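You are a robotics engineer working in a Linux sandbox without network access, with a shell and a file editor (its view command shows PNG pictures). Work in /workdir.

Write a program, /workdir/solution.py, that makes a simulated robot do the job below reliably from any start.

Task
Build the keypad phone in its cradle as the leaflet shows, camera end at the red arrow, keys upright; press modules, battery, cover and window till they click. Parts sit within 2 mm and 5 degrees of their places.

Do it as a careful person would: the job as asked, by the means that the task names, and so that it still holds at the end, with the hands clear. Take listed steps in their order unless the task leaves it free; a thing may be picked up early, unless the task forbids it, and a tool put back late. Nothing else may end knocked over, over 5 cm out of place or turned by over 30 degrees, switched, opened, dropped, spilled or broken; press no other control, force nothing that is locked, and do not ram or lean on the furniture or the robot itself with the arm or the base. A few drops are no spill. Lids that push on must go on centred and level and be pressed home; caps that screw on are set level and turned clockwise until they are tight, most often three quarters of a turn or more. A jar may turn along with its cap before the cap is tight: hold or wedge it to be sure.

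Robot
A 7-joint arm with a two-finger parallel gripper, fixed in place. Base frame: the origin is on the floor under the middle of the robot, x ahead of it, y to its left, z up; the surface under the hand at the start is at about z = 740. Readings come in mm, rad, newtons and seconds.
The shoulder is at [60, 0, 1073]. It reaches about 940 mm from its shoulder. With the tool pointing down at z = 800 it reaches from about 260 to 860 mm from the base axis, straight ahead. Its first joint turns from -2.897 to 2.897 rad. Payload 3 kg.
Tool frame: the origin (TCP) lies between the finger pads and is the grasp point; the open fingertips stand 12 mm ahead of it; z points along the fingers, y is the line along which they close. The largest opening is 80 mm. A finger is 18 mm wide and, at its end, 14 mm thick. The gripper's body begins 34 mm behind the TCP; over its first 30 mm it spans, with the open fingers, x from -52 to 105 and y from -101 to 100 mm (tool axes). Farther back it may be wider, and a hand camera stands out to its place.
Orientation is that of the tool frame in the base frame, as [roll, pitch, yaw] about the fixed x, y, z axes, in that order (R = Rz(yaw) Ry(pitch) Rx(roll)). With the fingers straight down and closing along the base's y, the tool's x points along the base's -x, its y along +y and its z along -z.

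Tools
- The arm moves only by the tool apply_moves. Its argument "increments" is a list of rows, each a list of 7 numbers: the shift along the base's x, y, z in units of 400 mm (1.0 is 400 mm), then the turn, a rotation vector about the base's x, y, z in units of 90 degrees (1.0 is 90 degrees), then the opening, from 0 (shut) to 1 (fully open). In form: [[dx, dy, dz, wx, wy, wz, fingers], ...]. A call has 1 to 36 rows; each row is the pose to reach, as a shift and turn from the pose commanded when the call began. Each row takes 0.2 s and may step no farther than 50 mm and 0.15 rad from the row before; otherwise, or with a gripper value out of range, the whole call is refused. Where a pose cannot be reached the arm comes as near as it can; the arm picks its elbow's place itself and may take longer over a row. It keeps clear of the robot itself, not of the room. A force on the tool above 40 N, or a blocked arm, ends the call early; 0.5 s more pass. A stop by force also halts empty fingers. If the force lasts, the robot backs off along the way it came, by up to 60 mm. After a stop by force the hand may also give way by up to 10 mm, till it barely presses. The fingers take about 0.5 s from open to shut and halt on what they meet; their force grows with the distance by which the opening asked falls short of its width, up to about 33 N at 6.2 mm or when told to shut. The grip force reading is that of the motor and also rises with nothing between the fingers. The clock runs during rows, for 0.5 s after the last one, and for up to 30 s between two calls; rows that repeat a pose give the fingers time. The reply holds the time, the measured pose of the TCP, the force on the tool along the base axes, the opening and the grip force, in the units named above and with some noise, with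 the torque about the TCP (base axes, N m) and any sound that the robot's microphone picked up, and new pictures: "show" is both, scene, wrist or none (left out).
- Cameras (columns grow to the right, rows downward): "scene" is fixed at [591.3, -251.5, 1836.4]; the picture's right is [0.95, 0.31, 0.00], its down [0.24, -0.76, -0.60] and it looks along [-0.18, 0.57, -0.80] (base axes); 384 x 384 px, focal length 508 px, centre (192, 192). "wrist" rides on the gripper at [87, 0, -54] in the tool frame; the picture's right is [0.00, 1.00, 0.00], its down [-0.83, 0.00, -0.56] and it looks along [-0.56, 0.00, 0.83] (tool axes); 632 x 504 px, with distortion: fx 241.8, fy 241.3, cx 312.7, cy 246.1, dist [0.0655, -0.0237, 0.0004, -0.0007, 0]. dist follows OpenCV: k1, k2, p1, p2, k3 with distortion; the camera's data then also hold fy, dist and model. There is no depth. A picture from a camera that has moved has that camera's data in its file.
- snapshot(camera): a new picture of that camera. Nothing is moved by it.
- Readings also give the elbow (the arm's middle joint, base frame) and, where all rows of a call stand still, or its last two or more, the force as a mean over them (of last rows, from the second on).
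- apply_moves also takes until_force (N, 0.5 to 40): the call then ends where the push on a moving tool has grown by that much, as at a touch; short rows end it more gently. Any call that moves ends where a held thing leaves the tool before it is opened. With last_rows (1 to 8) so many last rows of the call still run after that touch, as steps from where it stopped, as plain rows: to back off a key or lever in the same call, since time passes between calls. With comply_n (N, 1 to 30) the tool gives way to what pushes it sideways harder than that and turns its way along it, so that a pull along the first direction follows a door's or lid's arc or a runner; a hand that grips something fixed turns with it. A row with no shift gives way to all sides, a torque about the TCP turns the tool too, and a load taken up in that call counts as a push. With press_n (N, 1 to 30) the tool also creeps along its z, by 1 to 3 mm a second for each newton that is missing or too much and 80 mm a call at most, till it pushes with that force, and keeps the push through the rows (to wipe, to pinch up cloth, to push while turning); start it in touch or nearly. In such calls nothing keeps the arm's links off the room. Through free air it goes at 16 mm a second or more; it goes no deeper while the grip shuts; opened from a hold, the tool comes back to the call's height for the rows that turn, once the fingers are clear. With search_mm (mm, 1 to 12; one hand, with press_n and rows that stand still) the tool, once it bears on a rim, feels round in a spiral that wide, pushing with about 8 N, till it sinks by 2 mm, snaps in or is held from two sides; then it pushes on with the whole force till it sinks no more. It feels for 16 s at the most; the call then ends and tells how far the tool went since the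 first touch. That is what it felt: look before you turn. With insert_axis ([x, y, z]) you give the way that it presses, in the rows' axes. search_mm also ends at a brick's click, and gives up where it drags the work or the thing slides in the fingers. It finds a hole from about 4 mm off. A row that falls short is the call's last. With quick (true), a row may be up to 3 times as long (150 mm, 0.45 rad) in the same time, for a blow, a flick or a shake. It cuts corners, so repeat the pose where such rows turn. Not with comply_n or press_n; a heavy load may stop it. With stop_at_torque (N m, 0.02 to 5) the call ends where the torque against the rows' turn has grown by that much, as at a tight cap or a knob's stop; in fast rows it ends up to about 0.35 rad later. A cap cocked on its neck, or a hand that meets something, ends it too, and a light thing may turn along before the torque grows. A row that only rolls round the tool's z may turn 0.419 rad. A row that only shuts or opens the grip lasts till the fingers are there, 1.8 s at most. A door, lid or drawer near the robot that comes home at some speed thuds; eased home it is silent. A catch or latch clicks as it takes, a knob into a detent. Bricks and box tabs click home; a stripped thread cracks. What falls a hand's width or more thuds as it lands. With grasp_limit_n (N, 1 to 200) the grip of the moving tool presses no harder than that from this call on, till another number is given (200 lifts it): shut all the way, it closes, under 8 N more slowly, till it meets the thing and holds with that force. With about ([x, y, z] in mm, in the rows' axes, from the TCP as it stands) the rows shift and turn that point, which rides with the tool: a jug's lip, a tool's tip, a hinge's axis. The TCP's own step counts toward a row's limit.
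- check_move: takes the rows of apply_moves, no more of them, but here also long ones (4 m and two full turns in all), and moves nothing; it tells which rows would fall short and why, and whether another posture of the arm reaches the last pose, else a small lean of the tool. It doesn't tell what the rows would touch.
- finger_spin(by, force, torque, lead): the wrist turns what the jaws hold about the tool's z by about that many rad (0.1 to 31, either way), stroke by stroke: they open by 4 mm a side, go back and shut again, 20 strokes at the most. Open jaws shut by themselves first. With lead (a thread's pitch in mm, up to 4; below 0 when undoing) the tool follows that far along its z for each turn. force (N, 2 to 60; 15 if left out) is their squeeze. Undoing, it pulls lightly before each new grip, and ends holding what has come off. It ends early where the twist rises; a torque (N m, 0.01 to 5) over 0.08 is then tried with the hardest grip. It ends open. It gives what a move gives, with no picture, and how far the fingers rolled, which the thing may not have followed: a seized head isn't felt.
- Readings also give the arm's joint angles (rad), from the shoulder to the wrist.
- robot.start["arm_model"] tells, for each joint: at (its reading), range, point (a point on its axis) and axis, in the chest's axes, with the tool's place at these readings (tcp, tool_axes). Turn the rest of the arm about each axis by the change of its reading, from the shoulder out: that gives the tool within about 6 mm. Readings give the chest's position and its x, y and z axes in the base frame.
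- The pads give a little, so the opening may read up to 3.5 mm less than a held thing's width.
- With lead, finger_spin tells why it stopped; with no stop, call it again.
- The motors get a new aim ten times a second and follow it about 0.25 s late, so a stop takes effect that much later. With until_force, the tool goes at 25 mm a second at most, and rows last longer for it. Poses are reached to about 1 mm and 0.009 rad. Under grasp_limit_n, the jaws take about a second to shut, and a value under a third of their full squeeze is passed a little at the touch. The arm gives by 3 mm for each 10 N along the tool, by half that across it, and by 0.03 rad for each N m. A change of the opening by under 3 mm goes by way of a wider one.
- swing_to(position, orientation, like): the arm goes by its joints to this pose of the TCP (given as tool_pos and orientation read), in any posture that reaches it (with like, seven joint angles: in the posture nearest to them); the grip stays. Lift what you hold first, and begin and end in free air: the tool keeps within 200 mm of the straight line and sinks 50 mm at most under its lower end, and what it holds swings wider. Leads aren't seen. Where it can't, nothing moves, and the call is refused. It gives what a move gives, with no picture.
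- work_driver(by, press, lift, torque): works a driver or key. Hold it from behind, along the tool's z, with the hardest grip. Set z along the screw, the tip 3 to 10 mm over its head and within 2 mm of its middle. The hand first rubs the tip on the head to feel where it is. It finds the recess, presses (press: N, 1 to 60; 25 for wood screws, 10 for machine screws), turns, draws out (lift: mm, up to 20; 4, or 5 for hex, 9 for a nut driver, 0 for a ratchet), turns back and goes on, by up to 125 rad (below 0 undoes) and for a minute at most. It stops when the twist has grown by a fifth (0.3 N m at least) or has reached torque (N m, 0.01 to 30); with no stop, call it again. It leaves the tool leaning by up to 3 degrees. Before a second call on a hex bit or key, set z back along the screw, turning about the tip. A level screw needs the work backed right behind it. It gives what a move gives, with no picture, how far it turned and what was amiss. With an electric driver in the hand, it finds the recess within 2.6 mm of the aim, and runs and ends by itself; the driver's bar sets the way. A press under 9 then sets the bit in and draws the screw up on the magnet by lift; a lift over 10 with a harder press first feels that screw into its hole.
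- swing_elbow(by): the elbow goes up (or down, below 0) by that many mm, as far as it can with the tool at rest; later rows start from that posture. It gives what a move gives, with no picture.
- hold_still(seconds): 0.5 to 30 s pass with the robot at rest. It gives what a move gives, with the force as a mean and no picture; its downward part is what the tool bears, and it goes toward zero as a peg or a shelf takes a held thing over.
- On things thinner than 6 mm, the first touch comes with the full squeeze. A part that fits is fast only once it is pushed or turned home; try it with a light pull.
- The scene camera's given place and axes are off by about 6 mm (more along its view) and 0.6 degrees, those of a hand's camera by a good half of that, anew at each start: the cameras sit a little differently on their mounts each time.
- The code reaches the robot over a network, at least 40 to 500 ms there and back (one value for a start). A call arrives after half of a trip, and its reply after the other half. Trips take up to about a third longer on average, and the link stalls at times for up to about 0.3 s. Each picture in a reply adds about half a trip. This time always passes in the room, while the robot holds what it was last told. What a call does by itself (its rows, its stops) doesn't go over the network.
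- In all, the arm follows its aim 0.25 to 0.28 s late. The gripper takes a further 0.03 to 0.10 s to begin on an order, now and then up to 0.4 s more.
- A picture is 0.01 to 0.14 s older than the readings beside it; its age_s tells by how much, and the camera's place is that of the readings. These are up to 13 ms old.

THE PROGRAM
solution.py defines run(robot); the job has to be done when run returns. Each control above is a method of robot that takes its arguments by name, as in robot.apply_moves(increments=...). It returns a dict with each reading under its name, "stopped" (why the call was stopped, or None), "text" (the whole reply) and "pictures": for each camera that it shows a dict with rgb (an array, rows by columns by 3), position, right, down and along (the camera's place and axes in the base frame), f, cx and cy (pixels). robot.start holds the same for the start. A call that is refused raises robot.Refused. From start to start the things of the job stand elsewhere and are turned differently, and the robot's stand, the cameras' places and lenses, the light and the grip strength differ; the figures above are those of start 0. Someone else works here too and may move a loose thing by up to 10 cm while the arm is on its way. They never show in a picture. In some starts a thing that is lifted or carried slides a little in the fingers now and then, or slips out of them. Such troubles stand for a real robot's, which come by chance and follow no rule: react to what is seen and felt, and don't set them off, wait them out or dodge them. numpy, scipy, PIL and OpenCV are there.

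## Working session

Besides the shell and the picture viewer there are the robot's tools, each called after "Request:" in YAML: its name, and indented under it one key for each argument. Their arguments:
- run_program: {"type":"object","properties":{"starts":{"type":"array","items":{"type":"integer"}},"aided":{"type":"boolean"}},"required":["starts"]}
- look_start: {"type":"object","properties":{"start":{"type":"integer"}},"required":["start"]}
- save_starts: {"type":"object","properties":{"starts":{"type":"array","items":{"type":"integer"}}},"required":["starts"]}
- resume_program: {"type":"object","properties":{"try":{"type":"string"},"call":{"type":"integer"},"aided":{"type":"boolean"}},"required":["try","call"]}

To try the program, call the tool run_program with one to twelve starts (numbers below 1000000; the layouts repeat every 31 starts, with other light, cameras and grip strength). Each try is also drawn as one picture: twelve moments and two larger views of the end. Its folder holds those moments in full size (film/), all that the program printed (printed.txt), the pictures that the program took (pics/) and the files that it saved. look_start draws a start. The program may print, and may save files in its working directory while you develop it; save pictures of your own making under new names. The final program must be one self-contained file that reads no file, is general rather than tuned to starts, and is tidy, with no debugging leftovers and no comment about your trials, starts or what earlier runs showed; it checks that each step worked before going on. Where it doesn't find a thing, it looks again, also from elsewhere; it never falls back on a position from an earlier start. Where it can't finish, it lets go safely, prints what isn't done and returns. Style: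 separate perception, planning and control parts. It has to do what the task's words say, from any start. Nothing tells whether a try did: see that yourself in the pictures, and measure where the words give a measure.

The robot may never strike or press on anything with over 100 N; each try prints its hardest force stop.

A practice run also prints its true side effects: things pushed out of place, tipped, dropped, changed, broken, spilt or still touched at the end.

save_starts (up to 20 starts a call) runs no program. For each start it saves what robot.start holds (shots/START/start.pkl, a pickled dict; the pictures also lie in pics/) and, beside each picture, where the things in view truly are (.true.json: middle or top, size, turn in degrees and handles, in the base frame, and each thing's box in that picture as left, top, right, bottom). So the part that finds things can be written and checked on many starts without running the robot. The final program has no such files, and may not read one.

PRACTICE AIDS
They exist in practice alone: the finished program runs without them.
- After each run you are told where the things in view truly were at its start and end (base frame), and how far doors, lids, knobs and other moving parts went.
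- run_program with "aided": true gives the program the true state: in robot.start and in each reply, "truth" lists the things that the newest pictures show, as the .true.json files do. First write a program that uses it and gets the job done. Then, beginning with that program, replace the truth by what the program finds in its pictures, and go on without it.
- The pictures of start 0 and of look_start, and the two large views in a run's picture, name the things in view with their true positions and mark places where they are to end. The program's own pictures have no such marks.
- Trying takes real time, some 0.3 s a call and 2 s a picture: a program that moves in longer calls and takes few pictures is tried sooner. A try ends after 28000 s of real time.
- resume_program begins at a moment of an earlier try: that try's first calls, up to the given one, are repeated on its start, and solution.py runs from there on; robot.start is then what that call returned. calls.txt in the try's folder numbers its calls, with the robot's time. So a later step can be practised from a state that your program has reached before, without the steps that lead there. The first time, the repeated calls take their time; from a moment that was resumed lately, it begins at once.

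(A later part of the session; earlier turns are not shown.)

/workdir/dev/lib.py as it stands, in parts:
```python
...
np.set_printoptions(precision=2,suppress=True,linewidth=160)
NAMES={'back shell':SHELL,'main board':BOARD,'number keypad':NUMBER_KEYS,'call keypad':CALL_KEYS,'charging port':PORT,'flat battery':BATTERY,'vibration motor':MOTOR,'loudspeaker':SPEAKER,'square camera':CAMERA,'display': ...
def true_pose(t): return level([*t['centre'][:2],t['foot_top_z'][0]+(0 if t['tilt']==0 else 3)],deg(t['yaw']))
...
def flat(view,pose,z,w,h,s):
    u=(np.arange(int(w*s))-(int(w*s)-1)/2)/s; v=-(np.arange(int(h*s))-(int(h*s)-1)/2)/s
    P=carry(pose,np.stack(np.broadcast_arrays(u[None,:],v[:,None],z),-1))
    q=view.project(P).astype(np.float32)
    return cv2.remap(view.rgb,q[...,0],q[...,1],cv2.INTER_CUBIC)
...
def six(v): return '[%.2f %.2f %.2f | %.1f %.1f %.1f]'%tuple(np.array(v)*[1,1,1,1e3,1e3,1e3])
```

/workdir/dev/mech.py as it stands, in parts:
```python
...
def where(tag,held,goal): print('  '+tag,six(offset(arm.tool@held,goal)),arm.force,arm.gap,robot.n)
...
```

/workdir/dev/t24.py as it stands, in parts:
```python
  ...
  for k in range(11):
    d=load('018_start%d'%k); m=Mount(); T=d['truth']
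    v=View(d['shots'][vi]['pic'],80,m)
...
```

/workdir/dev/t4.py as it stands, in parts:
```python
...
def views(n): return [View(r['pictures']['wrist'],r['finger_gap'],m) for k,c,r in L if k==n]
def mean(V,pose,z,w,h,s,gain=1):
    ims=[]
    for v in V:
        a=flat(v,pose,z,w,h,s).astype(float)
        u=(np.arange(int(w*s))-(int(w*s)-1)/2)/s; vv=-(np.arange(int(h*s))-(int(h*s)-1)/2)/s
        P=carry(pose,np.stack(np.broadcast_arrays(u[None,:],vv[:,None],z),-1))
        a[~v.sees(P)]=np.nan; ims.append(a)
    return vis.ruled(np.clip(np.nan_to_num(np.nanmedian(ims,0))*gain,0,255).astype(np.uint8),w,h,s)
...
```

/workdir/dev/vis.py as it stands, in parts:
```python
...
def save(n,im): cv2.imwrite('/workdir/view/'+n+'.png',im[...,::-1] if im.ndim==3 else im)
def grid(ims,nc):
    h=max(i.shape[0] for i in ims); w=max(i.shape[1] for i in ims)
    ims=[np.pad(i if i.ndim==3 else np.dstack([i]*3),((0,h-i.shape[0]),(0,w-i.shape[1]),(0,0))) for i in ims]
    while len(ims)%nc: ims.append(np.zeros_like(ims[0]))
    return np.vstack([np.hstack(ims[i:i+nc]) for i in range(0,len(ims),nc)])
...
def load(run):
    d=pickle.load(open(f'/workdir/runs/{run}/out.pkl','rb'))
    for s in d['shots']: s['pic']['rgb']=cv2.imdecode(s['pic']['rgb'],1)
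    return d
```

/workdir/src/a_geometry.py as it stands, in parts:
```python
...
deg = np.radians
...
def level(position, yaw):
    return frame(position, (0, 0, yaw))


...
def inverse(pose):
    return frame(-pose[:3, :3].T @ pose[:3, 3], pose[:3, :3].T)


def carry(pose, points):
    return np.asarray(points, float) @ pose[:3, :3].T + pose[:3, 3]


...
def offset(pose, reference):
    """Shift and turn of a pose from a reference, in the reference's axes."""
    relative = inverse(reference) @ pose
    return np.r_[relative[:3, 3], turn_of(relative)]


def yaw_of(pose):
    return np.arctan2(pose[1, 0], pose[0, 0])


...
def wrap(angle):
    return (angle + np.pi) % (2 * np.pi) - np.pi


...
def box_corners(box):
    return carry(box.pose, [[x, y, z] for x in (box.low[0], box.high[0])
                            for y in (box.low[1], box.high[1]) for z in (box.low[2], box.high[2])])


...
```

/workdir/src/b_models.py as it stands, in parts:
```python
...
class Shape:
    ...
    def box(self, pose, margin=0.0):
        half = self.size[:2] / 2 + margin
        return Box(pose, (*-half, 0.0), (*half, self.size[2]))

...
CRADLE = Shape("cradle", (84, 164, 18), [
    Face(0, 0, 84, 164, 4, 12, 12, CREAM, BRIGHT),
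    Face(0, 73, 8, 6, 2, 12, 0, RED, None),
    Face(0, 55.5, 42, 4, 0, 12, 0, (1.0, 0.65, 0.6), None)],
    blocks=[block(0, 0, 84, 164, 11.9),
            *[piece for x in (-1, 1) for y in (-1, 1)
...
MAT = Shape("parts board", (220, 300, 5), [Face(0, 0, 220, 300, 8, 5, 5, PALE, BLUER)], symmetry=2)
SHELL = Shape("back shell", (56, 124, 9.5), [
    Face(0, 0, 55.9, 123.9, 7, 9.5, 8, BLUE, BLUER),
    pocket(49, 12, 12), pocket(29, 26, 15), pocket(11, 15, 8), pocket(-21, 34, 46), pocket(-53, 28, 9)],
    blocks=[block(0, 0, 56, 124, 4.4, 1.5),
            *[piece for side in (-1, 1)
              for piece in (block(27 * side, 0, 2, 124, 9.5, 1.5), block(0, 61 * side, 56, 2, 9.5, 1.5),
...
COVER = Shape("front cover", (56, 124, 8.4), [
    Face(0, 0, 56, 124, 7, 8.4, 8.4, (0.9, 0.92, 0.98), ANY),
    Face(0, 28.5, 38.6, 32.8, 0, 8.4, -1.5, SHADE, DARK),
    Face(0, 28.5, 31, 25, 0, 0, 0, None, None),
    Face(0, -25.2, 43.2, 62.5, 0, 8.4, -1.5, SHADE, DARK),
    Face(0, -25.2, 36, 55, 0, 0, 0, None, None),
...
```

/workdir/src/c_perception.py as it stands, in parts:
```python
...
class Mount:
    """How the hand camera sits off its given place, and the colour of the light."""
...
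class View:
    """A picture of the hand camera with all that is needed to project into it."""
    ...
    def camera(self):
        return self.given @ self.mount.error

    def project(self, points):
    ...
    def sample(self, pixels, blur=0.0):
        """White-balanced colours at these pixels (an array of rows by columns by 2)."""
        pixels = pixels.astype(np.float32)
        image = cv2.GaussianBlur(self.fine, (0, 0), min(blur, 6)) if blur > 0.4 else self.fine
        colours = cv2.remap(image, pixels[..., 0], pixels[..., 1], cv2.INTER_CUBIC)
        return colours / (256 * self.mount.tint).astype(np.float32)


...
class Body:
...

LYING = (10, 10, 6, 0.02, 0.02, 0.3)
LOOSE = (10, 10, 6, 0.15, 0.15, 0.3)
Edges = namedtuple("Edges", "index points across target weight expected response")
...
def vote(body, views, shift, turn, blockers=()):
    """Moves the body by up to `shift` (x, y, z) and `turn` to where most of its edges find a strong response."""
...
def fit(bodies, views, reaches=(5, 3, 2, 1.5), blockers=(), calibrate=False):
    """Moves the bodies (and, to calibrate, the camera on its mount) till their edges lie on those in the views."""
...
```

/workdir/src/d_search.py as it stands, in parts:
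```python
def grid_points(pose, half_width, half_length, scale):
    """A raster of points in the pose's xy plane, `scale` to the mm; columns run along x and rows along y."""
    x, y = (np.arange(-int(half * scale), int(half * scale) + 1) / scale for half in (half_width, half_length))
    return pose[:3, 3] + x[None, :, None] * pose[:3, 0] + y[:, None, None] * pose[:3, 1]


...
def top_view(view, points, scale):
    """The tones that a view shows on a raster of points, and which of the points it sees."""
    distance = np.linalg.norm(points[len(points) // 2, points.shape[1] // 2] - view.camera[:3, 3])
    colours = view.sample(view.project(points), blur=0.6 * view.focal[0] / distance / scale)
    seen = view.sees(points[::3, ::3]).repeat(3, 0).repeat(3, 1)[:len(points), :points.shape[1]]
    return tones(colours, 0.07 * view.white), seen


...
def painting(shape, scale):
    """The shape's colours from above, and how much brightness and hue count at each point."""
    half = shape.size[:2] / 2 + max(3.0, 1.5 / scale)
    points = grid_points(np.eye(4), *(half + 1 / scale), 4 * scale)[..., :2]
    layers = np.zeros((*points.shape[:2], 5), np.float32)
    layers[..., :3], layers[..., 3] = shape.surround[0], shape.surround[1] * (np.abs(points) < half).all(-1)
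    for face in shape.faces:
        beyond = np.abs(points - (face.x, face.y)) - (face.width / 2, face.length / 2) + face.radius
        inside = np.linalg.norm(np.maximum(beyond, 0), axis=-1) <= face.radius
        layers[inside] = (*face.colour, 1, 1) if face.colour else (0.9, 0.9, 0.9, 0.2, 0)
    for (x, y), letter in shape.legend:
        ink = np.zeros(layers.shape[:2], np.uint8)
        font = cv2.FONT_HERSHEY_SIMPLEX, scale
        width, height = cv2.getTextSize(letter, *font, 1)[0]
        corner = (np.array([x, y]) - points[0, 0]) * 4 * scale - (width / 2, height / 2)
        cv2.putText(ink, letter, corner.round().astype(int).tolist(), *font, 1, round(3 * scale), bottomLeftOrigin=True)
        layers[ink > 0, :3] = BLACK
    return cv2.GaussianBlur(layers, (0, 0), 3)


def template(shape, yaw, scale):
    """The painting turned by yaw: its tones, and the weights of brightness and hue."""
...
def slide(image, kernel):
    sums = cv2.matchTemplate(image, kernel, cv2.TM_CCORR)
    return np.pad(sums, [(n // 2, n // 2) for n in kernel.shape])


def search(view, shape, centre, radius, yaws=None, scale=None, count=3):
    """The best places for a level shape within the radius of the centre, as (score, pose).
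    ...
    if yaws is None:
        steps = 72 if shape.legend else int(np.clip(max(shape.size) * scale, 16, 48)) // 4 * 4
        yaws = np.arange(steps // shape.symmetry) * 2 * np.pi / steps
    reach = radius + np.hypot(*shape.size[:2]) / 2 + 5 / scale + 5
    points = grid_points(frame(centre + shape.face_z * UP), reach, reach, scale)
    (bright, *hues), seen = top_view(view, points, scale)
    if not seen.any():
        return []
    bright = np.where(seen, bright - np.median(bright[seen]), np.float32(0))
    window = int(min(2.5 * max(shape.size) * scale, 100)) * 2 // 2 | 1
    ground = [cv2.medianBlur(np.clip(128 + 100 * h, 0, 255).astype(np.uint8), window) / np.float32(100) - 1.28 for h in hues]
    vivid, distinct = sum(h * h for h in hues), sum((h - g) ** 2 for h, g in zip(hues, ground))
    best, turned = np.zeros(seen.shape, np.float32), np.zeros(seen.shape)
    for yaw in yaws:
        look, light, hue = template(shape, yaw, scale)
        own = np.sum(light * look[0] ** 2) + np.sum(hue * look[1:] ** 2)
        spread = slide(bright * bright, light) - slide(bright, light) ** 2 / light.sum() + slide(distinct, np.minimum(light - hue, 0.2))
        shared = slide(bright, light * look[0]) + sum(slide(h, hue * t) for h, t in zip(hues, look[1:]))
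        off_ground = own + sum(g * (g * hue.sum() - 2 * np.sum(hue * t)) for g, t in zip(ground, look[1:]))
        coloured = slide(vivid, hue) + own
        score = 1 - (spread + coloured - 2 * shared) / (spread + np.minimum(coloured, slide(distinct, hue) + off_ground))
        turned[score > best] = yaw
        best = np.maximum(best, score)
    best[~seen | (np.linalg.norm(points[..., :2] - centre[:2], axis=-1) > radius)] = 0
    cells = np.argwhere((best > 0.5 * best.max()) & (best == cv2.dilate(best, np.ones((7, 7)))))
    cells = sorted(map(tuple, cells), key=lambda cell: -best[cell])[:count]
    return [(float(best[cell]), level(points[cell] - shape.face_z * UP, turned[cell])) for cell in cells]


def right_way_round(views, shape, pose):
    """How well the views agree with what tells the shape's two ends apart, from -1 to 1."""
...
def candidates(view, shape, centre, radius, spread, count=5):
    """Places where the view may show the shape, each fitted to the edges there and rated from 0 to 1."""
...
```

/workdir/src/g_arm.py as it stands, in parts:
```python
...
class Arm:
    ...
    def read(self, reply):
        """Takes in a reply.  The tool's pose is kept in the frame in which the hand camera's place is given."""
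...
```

View /workdir/view/a.png

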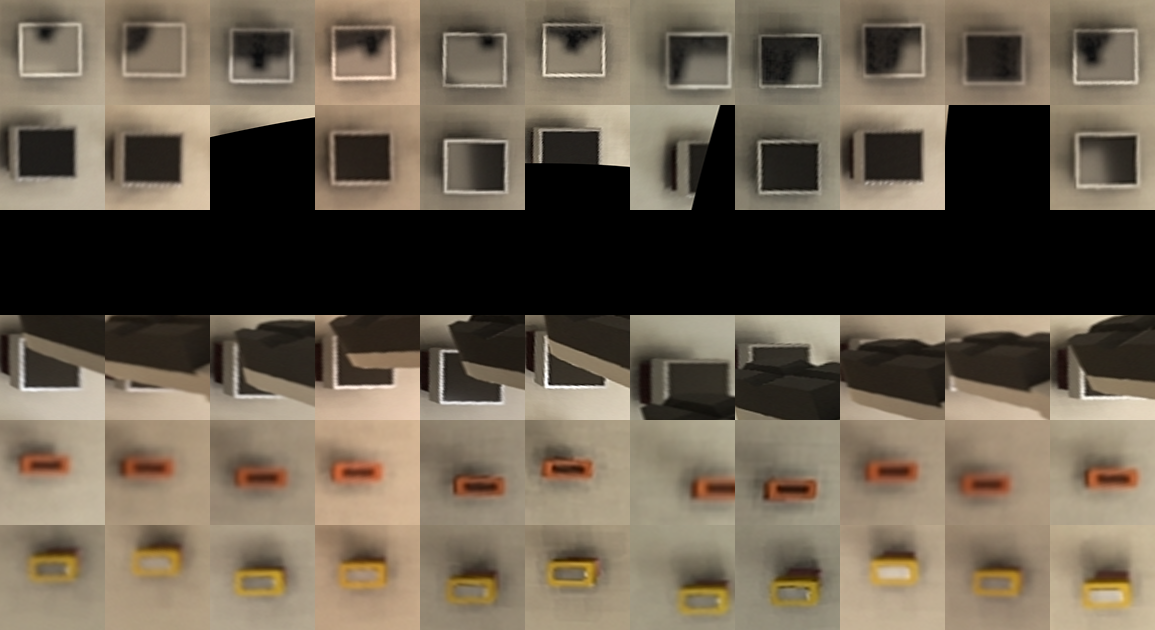

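```bash
cd /workdir/dev && cat > t25.py <<'E'
from lib import *
ims=[]
for n,vi,k in (('earpiece',2,6),('earpiece',2,3),('earpiece',2,9),('vibration motor',1,7),('vibration motor',1,10),('vibration motor',1,0)):
    d=load('018_start%d'%k); m=Mount(); m.tint=d['tint']; T=d['truth']; cr=d['cradle']; sh=NAMES[n]
    v=View(d['shots'][vi]['pic'],80,m); P=true_pose(T[n])
    S=search(v,sh,np.r_[carry(cr,((-175,175)[vi-1],-40,0))[:2],754],230,count=9)
    for s,p in S+search(v,sh,P[:3,3],14,count=1):
        im=flat(v,p,5,35,35,3); cv2.putText(im,'%.2f'%s,(2,12),0,.45,(255,0,0),1); ims.append(im)
    while len(ims)%10: ims.append(ims[0]*0)
save('a',grid(ims,10))
E
python t25.py
```

```text
(no output)
```

View /workdir/view/a.png

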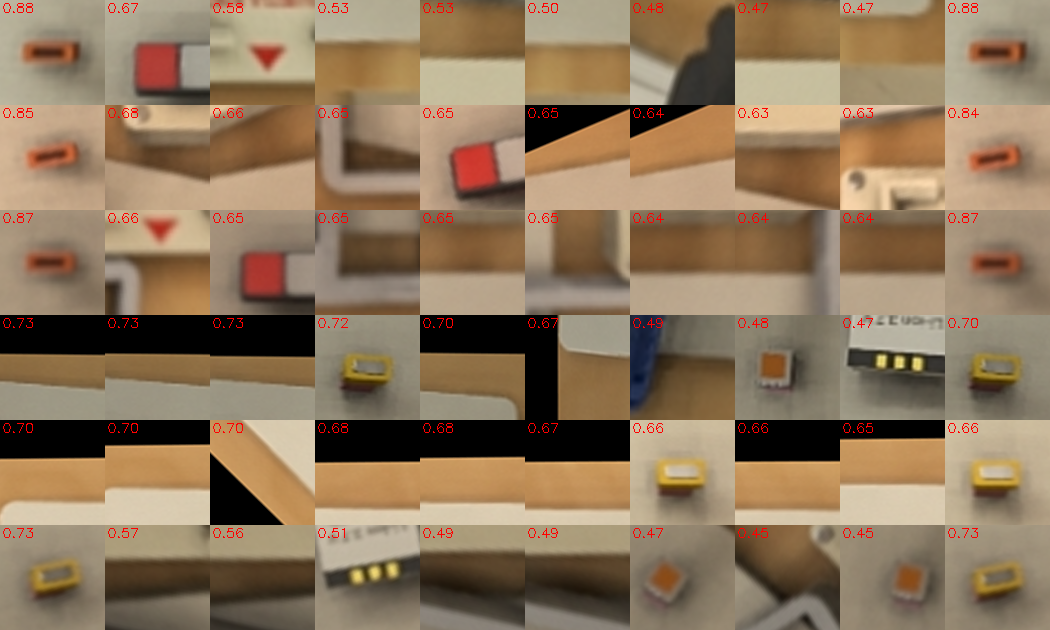

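```bash
cd /workdir && python - <<'E'
import re
p='src/d_search.py'; s=open(p).read()
a=s.index("    bright = np.where(seen, bright - np.median"); b=s.index("    best[~seen |")
s=s[:a]+'''    bright = np.where(seen, bright - np.median(bright[seen]), np.float32(0))
    vivid = sum(hue * hue for hue in hues)
    best, turned = np.zeros(seen.shape, np.float32), np.zeros(seen.shape)
    for yaw in yaws:
        look, light, inside = template(shape, yaw, scale)
        ring = np.clip(light - inside, 0, 0.2)
        ground = [slide(hue, ring) / ring.sum() for hue in hues]
        energy = (slide(bright * bright, light) - slide(bright, light) ** 2 / light.sum() + np.sum(light * look[0] ** 2)
                  + slide(vivid, inside + ring) - ring.sum() * sum(g * g for g in ground) + np.sum(inside * look[1:] ** 2))
        shared = slide(bright, light * look[0]) + sum(slide(hue, inside * own) for hue, own in zip(hues, look[1:]))
        explained = sum(g * (slide(hue, inside) + np.sum(inside * own) - g * inside.sum())
                        for g, hue, own in zip(ground, hues, look[1:]))
        score = 1 - (energy - 2 * shared) / (energy - 2 * np.maximum(explained, 0))
        turned[score > best] = yaw
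        best = np.maximum(best, score)
'''+s[b:]
s=s.replace("half = shape.size[:2] / 2 + max(3.0, 1.5 / scale)","half = shape.size[:2] / 2 + max(3.5, 1.5 / scale)")
open(p,'w').write(s)
p='src/c_perception.py'; s=open(p).read()
s=s.replace("pixels[..., 1], cv2.INTER_CUBIC)","pixels[..., 1], cv2.INTER_CUBIC, borderMode=cv2.BORDER_REPLICATE)")
open(p,'w').write(s)
E
cd dev; export OMP_NUM_THREADS=1 OPENBLAS_NUM_THREADS=1; python t23.py 0 1 2 3 4 5 > /tmp/a & python t23.py 6 7 8 9 10 > /tmp/b; wait; paste /tmp/a /tmp/b | sed -E 's/ +-?[0-9]+ [a-z -]{4}//g; s/\t.{8}/ |/'
```

```text
33 33 26 29 27 23  | 28 24 
ck shell 95/13|95/ 6|88/11|93/11|93/34|91/ 4 | 90/ 5|91/12|85/11|91/ 7|84/10
in board 92/24|83/24|93/29|92/28|96/33|96/17 | 93/21|96/34|93/29|56/30|95/12
r keypad 80/58|74/53|80/57|78/59|82/69|78/63 | 79/66|80/69|82/60|73/60|78/68
l keypad 92/52|94/53|94/53|94/53|94/53|93/53 | 93/54|93/53|93/53|91/52|92/52
ing port 90/54|90/52|94/53|91/54|90/61|95/60 | 91/53|86/59|88/54|92/49|85/56
 battery 83/64|84/66|89/64|84/59|86/61|89/62 | 85/60|88/64|87/70|86/67|82/63
on motor 54/42|73/44|81/43|72/49|73/50|68/40 | 66/43|74/44|73/44|79/43|50/45
dspeaker 94/56|86/60|94/57|91/57|92/62|96/55 | 90/51|90/58|93/60|93/57|88/68
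e camera 79/47|85/46|80/51|84/47|92/57|79/66 | 78/54|89/63|91/51|85/50|92/49
 display  0/50| 0/51|42/58|56/50|40/44| 0/59 | 46/47|47/52|49/52|80/52| 0/48
earpiece 66/56|60/51|58/55|56/58|80/57|74/65 |  0/68|79/61|60/58|56/46|67/62
nt cover 81/42|65/28|62/30|85/47|67/26|60/31 | 86/46|90/54|87/53|55/27|87/55
n window 85/52|83/43|87/48|82/53|90/46|88/41 | 87/62|92/60|87/50|78/43|86/66
```

```bash
cd /workdir/dev && cat > t26.py <<'E'
from lib import *
# rough cradle place per layout from the parts seen at the start
d=load('018_start8'); T8=d['truth']; A=level((0,0,0),deg(-45))
L=['main board','charging port','flat battery','loudspeaker','square camera']; R=['number keypad','call keypad','display','earpiece','screen window']
mats={'L':level((273,642,0),deg(-44)),'R':level((534,408,0),deg(-45))}
rel={n:inverse(mats['L' if n in L else 'R'])@true_pose(T8[n]) for n in L+R}
out=[]
for k in range(31):
    T={t['name']:t for f in ('scene','wrist') for t in json.load(open(f'../shots/{k}/pics/000_{f}.true.json'))['things']}
    m={}
    for n in L+R:
        if n in T: m['L' if n in L else 'R']=true_pose(T[n])@inverse(rel[n])
    c=np.mean([p[:3,3]+carry(A,(178 if s=='L' else -178,42,0)) for s,p in m.items()],0)
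    loc=lambda n:'%s u%4.0f v%4.0f y%4.0f r%3.0f t%d'%(n[-5:],*carry(inverse(A),T[n]['centre']-c)[:2],np.degrees(wrap(deg(T[n]['yaw']+45))),np.hypot(T[n]['centre'][0]-60,T[n]['centre'][1]),T[n]['tilt']) if n in T else '-'
    if k>10: print(k,''.join(m),c[:2].round(),round(np.hypot(c[0]-60,c[1])),loc('back shell'),loc('front cover'),loc('main board')[-8:-3],loc('screen window')[-8:-3])
E
python t26.py
```

```text
11 LR [508. 596.] 746 shell u-111 v  34 y   0 r802 t0 cover u 108 v  26 y  13 r765 t0  r839  r786
12 LR [507. 519.] 685 shell u-127 v  27 y  -7 r732 t0 cover u 110 v   2 y-175 r687 t0  r779  r748
13 LR [525. 452.] 648 shell u-125 v  13 y  -2 r671 t0 cover u 118 v  43 y   7 r703 t0  r703  r748
14 LR [528. 532.] 709 shell u -84 v  32 y 174 r751 t0 cover u  92 v  33 y   5 r742 t0  r781  r772
15 LR [373. 522.] 609 shell u-148 v  68 y   4 r722 t0 cover u 112 v -14 y-169 r577 t0  r737  r628
16 LR [412. 500.] 612 shell u  27 v-159 y 179 r450 t0 cover u 106 v  30 y-169 r633 t0  r731  r644
17 LR [329. 557.] 618 shell u-107 v  53 y 149 r709 t0 cover u 130 v  58 y -12 r646 t0  r741  r631
18 LR [552. 507.] 707 shell u-132 v -42 y -91 r680 t0 cover u 135 v  40 y -10 r757 t0  r785  r773
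19 LR [484. 565.] 707 shell u-124 v  23 y  -9 r756 t0 cover u 130 v  30 y   3 r730 t0  r811  r756
20 LR [484. 444.] 614 shell u-125 v  99 y  90 r726 t0 cover u 116 v  34 y   5 r655 t0  r687  r695
21 LR [452. 527.] 657 shell u-105 v  66 y 139 r744 t0 cover u 107 v  59 y  10 r709 t0  r749  r703
22 LR [536. 469.] 668 shell u  20 v-168 y  -3 r501 t0 cover u 134 v  38 y  -3 r719 t0  r740  r749
23 LR [334. 569.] 631 shell u-139 v  13 y  36 r701 t0 cover u 143 v  40 y -10 r640 t0  r777  r630
24 LR [484. 505.] 659 shell u-151 v  23 y-172 r711 t0 cover u 139 v  32 y  -4 r694 t0  r759  r717
25 LR [498. 548.] 702 shell u-367 v-135 y-172 r717 t0 cover u  95 v  30 y   8 r728 t0  r779  r761
26 LR [556. 487.] 695 shell u-120 v  57 y   4 r761 t0 cover u 114 v  16 y   0 r721 t0  r778  r753
27 LR [464. 531.] 668 shell u-128 v  52 y   0 r746 t0 cover u 123 v  12 y   4 r674 t0  r786  r703
28 LR [373. 530.] 615 shell u-325 v -56 y -46 r721 t3 cover u 107 v  38 y  -3 r636 t0  r727  r641
29 LR [386. 530.] 622 shell u-308 v  81 y -15 r822 t5 cover u  97 v  55 y   9 r662 t5  r744  r648
30 LR [791. 126.] 742 shell u-129 v 218 y 138 r876 t7 cover u 125 v -52 y -50 r783 t0  r831  r791
```

```bash
cd /workdir && cat > src/e_scene.py <<'E'


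def light_tint(view):
    """The colour of the light, from the palest bright things in the picture."""
    pixels = view.rgb[:320:2, ::2].reshape(-1, 3).astype(float)
    pixels = pixels[(pixels[:, 1] > 0.75 * view.white) & (pixels.max(1) < 250)]
    warmth = pixels[:, 0] / (pixels[:, 2] + 1)
    pale = pixels[warmth <= np.percentile(warmth, 30)]
    return np.median(pale / pale.mean(1)[:, None], 0)


def find_cradle(view, table):
    """The cradle's pose, with y towards its red arrow, or None."""
    for body in candidates(view, CRADLE, np.r_[view.camera[:2, 3], table], 330, LYING, count=4):
        arrow = right_way_round([view], CRADLE, body.pose)
        if body.rating > 0.6 and abs(arrow) > 0.45:
            return body.pose @ level((0, 0, 0), np.pi * (arrow < 0))
    return None


def overlap(shape, pose, other, other_pose):
    """Whether the middle of either of two things lies within the outline of the other."""
    return any((np.abs(offset(a, b)[:2]) < size[:2] / 2 + 2).all()
               for a, b, size in ((pose, other_pose, other.size), (other_pose, pose, shape.size)))


def turned_like(shape, pose, model):
    """Of the poses in which a symmetric shape looks the same, that which is turned most like the model."""
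    step = 2 * np.pi / shape.symmetry
    return pose @ level((0, 0, 0), step * np.round(wrap(yaw_of(model) - yaw_of(pose)) / step))


def corners_of(shape, pose):
    return box_corners(shape.box(pose))[::2]


def measure(shape, pose, views, blockers=(), shift=(4, 4, 0), spread=LOOSE):
    """The body near this pose that best explains the edges in the views."""
    body = vote(Body(shape, pose, spread), views, shift, min(0.2, 6 / max(shape.size)), blockers)
    return fit([body], views, (2, 1.5, 1.5), blockers)[0]


def laid_flat(body, height, views, blockers=()):
    """The body fitted anew as lying flat at this height, if it nearly does."""
    if np.abs(corners_of(body.shape, body.pose)[:, 2] - height).max() > 1.3:
        return body
    flat = level((*body.pose[:2, 3], height), yaw_of(body.pose))
    return fit([Body(body.shape, flat, FLAT)], views, (2, 1.5, 1.5), blockers)[0]


class Scene:
    """What is known of the table: the poses of the cradle and the parts, and what else stands there."""

    FIELD = (560, 400)      # half the width and depth of the area around the cradle that is mapped
    CELL = 5.0              # of the rasters of the ground
    STAND = 14.0            # the height of the little stands on which parts are laid out

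    def __init__(self, cradle):
        self.poses = {CRADLE: cradle}
        self.mats, self.stands, self.clutter = [], [], None

    @property
    def table(self):
        return self.poses[CRADLE][2, 3]

    def boxes(self, without=()):
        return [box for shape, pose in self.poses.items() if shape not in without for box in shape.boxes(pose)]

    def taken(self, shape, pose):
        """Whether something else is known to be at the place where the shape seems to be."""
        return (self.clutter_at(pose[:3, 3]) > self.table + 25
                or any(overlap(shape, pose, other, there) for other, there in self.poses.items() if other is not shape))

    def cells(self, points, cell):
        """Row and column of the points in a raster of the field."""
        flat = carry(inverse(self.poses[CRADLE]), points)[..., :2] + self.FIELD
        return tuple(np.clip(flat[..., k] / cell + 0.5, 0, 2 * self.FIELD[k] / cell).astype(int) for k in (1, 0))

    def clutter_at(self, points):
        return self.table + self.clutter[self.cells(points, self.CELL)]

    def map_ground(self, views):
        """Finds the parts boards, and marks all that is neither they nor bare table as standing in the way."""
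        cradle, scale = self.poses[CRADLE], 1 / self.CELL
        points = grid_points(cradle, *self.FIELD, scale)
        looks, seen = map(np.array, zip(*(top_view(view, points, scale) for view in views)))
        seen &= np.array([view.project(points)[..., 1] < 320 for view in views])
        hues = np.moveaxis(looks[:, 1:], 1, -1)
        wood_hue = np.median(hues[seen & (hues[..., 0] > 0.3)], 0)
        wood = (seen & (np.linalg.norm(hues - wood_hue, axis=-1) < 0.5 * wood_hue[0])).any(0)
        seen = seen.any(0)
        u, v = np.moveaxis(grid_points(np.eye(4), *self.FIELD, scale)[..., :2], -1, 0)
        self.mats = self.find_mats(points, np.where(wood, -1, seen * (v < 160)).astype(np.float32))

        free = wood | (~seen & (v < 0))
        for shape, pose in [(CRADLE, cradle), *((MAT, mat) for mat in self.mats)]:
            free |= (np.abs(carry(inverse(pose), points)[..., :2]) < shape.size[:2] / 2 + 10).all(-1)
        free = cv2.morphologyEx(free.astype(np.uint8), cv2.MORPH_CLOSE, np.ones((4, 4)))
        labels = cv2.connectedComponents(free)[1]
        self.blocked = labels != labels[self.cells(cradle[:3, 3], self.CELL)]
        self.slopes = np.where((np.abs(u) < 300) & (v > 0), 1.4, 4.0)       # the leaflet leans back
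        self.raise_clutter()

    def raise_clutter(self):
        depth = cv2.distanceTransform(self.blocked.astype(np.uint8), cv2.DIST_L2, 5) * self.CELL
        self.clutter = cv2.dilate(depth * self.slopes, np.ones((3, 3)))

    def find_mats(self, points, pale):
        """The two places where a parts board best covers what is pale and has wood around it."""
        mats, (u, v) = [], np.moveaxis(grid_points(np.eye(4), 200, 200, 1 / self.CELL)[..., :2], -1, 0)
        for _ in range(2):
            scores = []
            for yaw in deg(np.arange(-90, 90, 3)):
                c, s = np.cos(yaw), np.sin(yaw)
                beyond = np.maximum(np.abs(c * u + s * v) - MAT.size[0] / 2, np.abs(c * v - s * u) - MAT.size[1] / 2)
                score = slide(pale, np.float32((beyond < 0) - 1.0 * (np.abs(beyond - 6) < 6)))
                scores.append((score.max(), yaw, np.unravel_index(score.argmax(), score.shape)))
            _, yaw, cell = max(scores)
            mats.append(level(points[cell], yaw_of(self.poses[CRADLE]) + yaw))
            pale[(np.abs(carry(inverse(mats[-1]), points)[..., :2]) < MAT.size[:2] / 2).all(-1)] = -1
        return mats

    def identify(self, shapes, sights):
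        """Looks for the shapes in the sights (view, middle, radius) and notes where they are, the surest first."""
        found, sure = [], set()
        for view, middle, radius in sights:
            for shape in shapes:
                if shape not in sure:
                    low = shape in (SHELL, COVER)
                    bodies = candidates(view, shape, np.r_[middle[:2], self.table + (4 if low else self.STAND)],
                                        radius, LOOSE if low else LYING, count=3)
                    found += bodies
                    sure |= {shape for body in bodies if body.rating > 0.75}
        noted = []
        for body in sorted(found, key=lambda body: -body.rating):
            if body.rating > 0.4 and body.shape not in self.poses and not self.taken(body.shape, body.pose):
                self.poses[body.shape] = turned_like(body.shape, body.pose, self.poses[CRADLE])
                noted.append(body)
        return noted


class Relief:
    """The height of the known things at each place on the table."""

    def __init__(self, scene, without=()):
        self.scene = scene
        self.heights = np.full(2 * np.array(scene.FIELD[::-1]) + 1, scene.table, np.float32)
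        boxes = [MAT.box(mat) for mat in scene.mats] + scene.stands + scene.boxes(without)
        for corners in sorted(map(box_corners, boxes), key=lambda corners: corners[:, 2].max()):
            hull = cv2.convexHull(np.column_stack(scene.cells(corners, 1)[::-1]).astype(np.int32))
            cv2.fillConvexPoly(self.heights, hull, float(corners[:, 2].max()))

    def at(self, points):
        return self.heights[self.scene.cells(points, 1)]

    def under(self, shape, pose):
        """The height of what would bear the shape."""
        return float(self.at(grid_points(pose, *(shape.size[:2] / 2 - 2), 0.5)).max())

    def clearance(self, points):
        """By how much the points pass over the known things, and over the clutter."""
        return (points[..., 2] - self.at(points)).min(), (points[..., 2] - self.scene.clutter_at(points)).min()
E
python - <<'E'
p='src/c_perception.py'; s=open(p).read()
s=s.replace("LYING = (10, 10, 6, 0.02, 0.02, 0.3)\n","FLAT = (10, 10, 0.05, 0.001, 0.001, 0.3)\nLYING = (10, 10, 6, 0.02, 0.02, 0.3)\n")
open(p,'w').write(s)
E
cat > dev/t27.py <<'E'
from lib import *
import time,sys
ims=[]
for k in map(int,sys.argv[1:]):
    d=load('018_start%d'%k); m=Mount(); m.tint=d['tint']; T=d['truth']; cr=d['cradle']
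    V=[View(s['pic'],s['gap'],m) for s in d['shots']]
    t=time.time()
    b=Body(CRADLE,cr,(20,20,1,.001,.001,.1),level((*cr[:2,3],740),yaw_of(cr)))
    fit([b],V[:1],(3,2),calibrate=True); fit([b],V[:3],(12,8,5,3),calibrate=True); e0=offset(m.error,np.eye(4)); fit([b],V,(10,6,4,3,2),calibrate=True)
    S=Scene(b.pose); S.map_ground(V[:3]); e1=offset(m.error,np.eye(4))
    M=fit([Body(MAT,p,(10,10,.3,.001,.001,.1)) for p in S.mats],V[:3],(6,4,2))
    N=S.identify(list(NAMES.values()),[(V[1],carry(cr,(-175,-40,0)),230),(V[2],carry(cr,(175,-40,0)),230),(V[0],carry(cr,(0,-40,0)),330)])
    print(k,six(e0),six(e1),round(b.match,2),'t%.0f'%(time.time()-t),[(x.pose[:2,3].round().tolist(),round(np.degrees(yaw_of(x.pose))),round(float(x.match),2)) for x in M])
    print('   ',' '.join('%s %2.0f %.1f %.0f;'%(x.shape.name[-4:],100*x.rating,np.linalg.norm(x.pose[:2,3]-T[n]['centre'][:2]),x.pose[2,3]-740) if n in T else '%s ?'%n for x in N for n in NAMES if NAMES[n] is x.shape),[n for n,s in NAMES.items() if s not in S.poses])
    R=Relief(S); im=flat(V[1],b.pose,0,1120,800,.35); im[:,196:]=flat(V[2],b.pose,0,1120,800,.35)[:,196:]
    c=cv2.resize(S.clutter[::-1].astype(np.float32),im.shape[1::-1]); h=cv2.resize(R.heights[::-1],im.shape[1::-1])
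    im[cv2.Canny((c>5).astype(np.uint8)*255,50,100)>0]=(255,0,0); im[cv2.Canny((c>50).astype(np.uint8)*255,50,100)>0]=(255,255,0); im[cv2.Canny(np.uint8(np.clip((h-740)*12,0,255)),50,100)>0]=(0,255,255)
    save('g%d'%k,im)
E
cd dev; export OMP_NUM_THREADS=1 OPENBLAS_NUM_THREADS=1; python t27.py 0 1 2 3 4 5 > /tmp/a & python t27.py 6 7 8 9 10 > /tmp/b; wait; cat /tmp/a /tmp/b; python -c "
from lib import *
save('a',grid([cv2.imread('../view/g%d.png'%k)[...,::-1] for k in range(11)],3))"
```

```text
0 [1.19 -1.85 -3.49 | -0.7 -5.5 2.6] [0.15 0.84 -5.04 | 3.5 -2.6 2.5] 0.99 t25 [([287.0, 648.0], -57, 0.98), ([540.0, 356.0], -40, 0.92)]
    hell 95 0.3 7; aker 94 1.2 17; oard 93 0.9 15; ypad 93 1.0 12; port 90 0.6 17; ndow 86 1.4 13; tery 83 0.5 15; over 83 1.6 7; ypad 80 0.6 17; mera 79 1.6 14; play 78 3.9 10; iece 67 1.4 13; otor 58 0.3 13; []
1 [-2.52 -1.25 -2.10 | 1.4 -0.7 -6.6] [-2.57 -0.27 -2.98 | 2.6 2.1 -6.8] 0.99 t34 [([532.0, 386.0], -47, 0.86), ([237.0, 686.0], -28, 0.97)]
    hell 95 1.3 6; ypad 94 0.5 12; port 90 1.4 15; aker 86 1.1 14; mera 85 1.1 13; tery 85 1.0 14; ndow 84 2.8 10; oard 84 1.4 16; ypad 74 0.9 15; play 74 8.3 6; otor 72 1.6 16; over 67 0.7 4; iece 60 1.5 15; []
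2 [-2.22 2.00 3.08 | -0.2 7.8 -1.7] [-2.39 0.30 2.06 | -2.6 6.5 -1.1] 0.99 t22 [([512.0, 471.0], -42, 0.85), ([242.0, 732.0], -50, 0.92)]
    aker 95 0.9 14; port 94 0.7 14; ypad 93 1.7 11; oard 93 1.1 15; tery 89 0.4 14; hell 89 1.5 7; ndow 85 0.8 11; otor 80 0.4 15; mera 80 0.4 13; ypad 79 0.3 15; iece 60 0.7 13; over 59 1.2 4; play 43 6.9 7; []
3 [-0.31 -2.48 -2.37 | -0.7 -4.7 3.3] [-2.58 1.22 -2.70 | 0.9 -2.5 3.2] 0.99 t25 [([578.0, 406.0], -58, 0.96), ([333.0, 660.0], -38, 0.88)]
    ypad 94 0.6 13; hell 93 1.0 9; oard 93 0.7 15; aker 92 0.9 14; port 91 0.8 15; over 84 0.6 7; ndow 84 1.4 14; mera 84 1.0 14; tery 83 1.0 14; ypad 80 1.7 16; play 78 4.0 4; otor 73 0.3 15; iece 66 1.1 16; []
4 [-1.35 -2.14 1.60 | 2.1 3.3 -7.3] [-4.85 0.44 2.93 | 14.3 3.6 -6.8] 0.72 t26 [([529.0, 352.0], -50, 0.87), ([290.0, 645.0], -41, 0.74)]
    oard 95 8.8 10; ypad 94 10.6 11; aker 93 8.9 15; mera 92 9.2 12; port 89 9.7 14; ndow 89 8.5 12; tery 87 10.2 13; ypad 80 9.7 14; iece 80 10.2 10; play 78 11.3 12; otor 73 9.2 13; over 70 10.9 4; ['back shell']
5 [-2.09 1.39 -2.55 | 2.6 -1.5 -4.3] [-2.42 1.38 -3.22 | 1.2 -0.1 -4.2] 0.99 t27 [([315.0, 696.0], -44, 1.0), ([576.0, 398.0], -36, 0.78)]
    oard 96 1.3 14; port 95 1.0 17; aker 95 0.1 15; ypad 93 1.2 11; hell 90 0.9 9; ndow 89 1.6 15; tery 89 0.1 14; ypad 79 0.9 14; mera 79 0.9 14; otor 77 0.8 13; iece 75 1.4 12; over 62 1.5 3; play 55 12.9 14; []
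6 [5.70 2.66 10.82 | -2.0 6.9 -4.0] [6.50 2.57 10.44 | -1.5 8.4 -4.0] 0.99 t26 [([654.0, 355.0], -45, 0.98), ([365.0, 627.0], -50, 0.99)]
    hell 94 2.1 2; oard 93 1.1 14; aker 93 0.6 14; ypad 93 1.6 12; port 91 1.2 16; over 89 0.4 6; ndow 86 1.6 12; tery 86 2.0 12; ypad 83 1.0 15; mera 76 0.7 12; otor 74 0.8 15; iece 72 1.6 13; play 44 14.0 11; []
7 [-1.66 1.30 -0.20 | -7.2 4.4 -1.0] [-0.77 3.66 -0.82 | -5.4 5.5 -0.9] 0.99 t24 [([606.0, 334.0], -44, 0.98), ([307.0, 592.0], -49, 0.81)]
    oard 96 1.6 15; ndow 93 1.4 14; ypad 92 1.9 11; hell 91 2.3 8; over 91 1.7 8; aker 90 1.5 15; mera 89 1.1 14; tery 88 1.4 14; port 86 1.9 17; ypad 83 1.1 15; play 83 2.2 12; iece 78 1.3 16; otor 74 1.5 15; []
8 [-0.36 1.18 -1.62 | 2.5 2.5 -2.0] [-0.45 1.65 -2.96 | 2.5 2.9 -2.2] 0.99 t24 [([536.0, 408.0], -44, 0.92), ([274.0, 643.0], -44, 0.93)]
    oard 93 1.4 15; ypad 93 1.3 12; aker 93 1.0 15; mera 92 1.3 10; port 89 1.2 16; ndow 88 1.7 13; over 87 1.5 7; tery 87 0.8 14; hell 85 2.9 4; ypad 83 1.5 15; play 77 4.9 11; otor 73 1.2 17; iece 59 1.4 15; []
9 [-0.10 3.77 -5.29 | -5.2 -1.4 0.1] [-1.80 3.96 -6.29 | -5.4 1.2 0.3] 0.99 t29 [([553.0, 451.0], -45, 0.73), ([280.0, 699.0], -43, 0.89)]
    aker 93 1.2 13; ypad 93 0.9 13; port 91 2.0 11; hell 90 3.1 9; mera 87 1.3 14; tery 87 1.2 14; ndow 84 1.7 11; otor 79 1.2 16; oard 78 1.3 12; play 74 1.3 8; ypad 73 0.5 16; over 64 0.9 4; iece 61 1.0 14; []
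10 [0.48 -2.34 5.86 | 0.8 0.9 6.1] [-0.13 2.11 6.97 | 2.1 0.5 6.1] 0.99 t26 [([517.0, 322.0], -54, 0.96), ([260.0, 573.0], -46, 0.98)]
    oard 95 1.1 13; ypad 92 1.4 10; mera 91 0.1 11; aker 90 0.8 16; over 89 0.5 6; hell 86 2.4 3; port 85 1.2 17; ndow 85 1.3 13; tery 82 0.3 15; ypad 82 0.6 14; play 75 2.4 9; iece 68 1.5 12; otor 58 1.8 13; []
```

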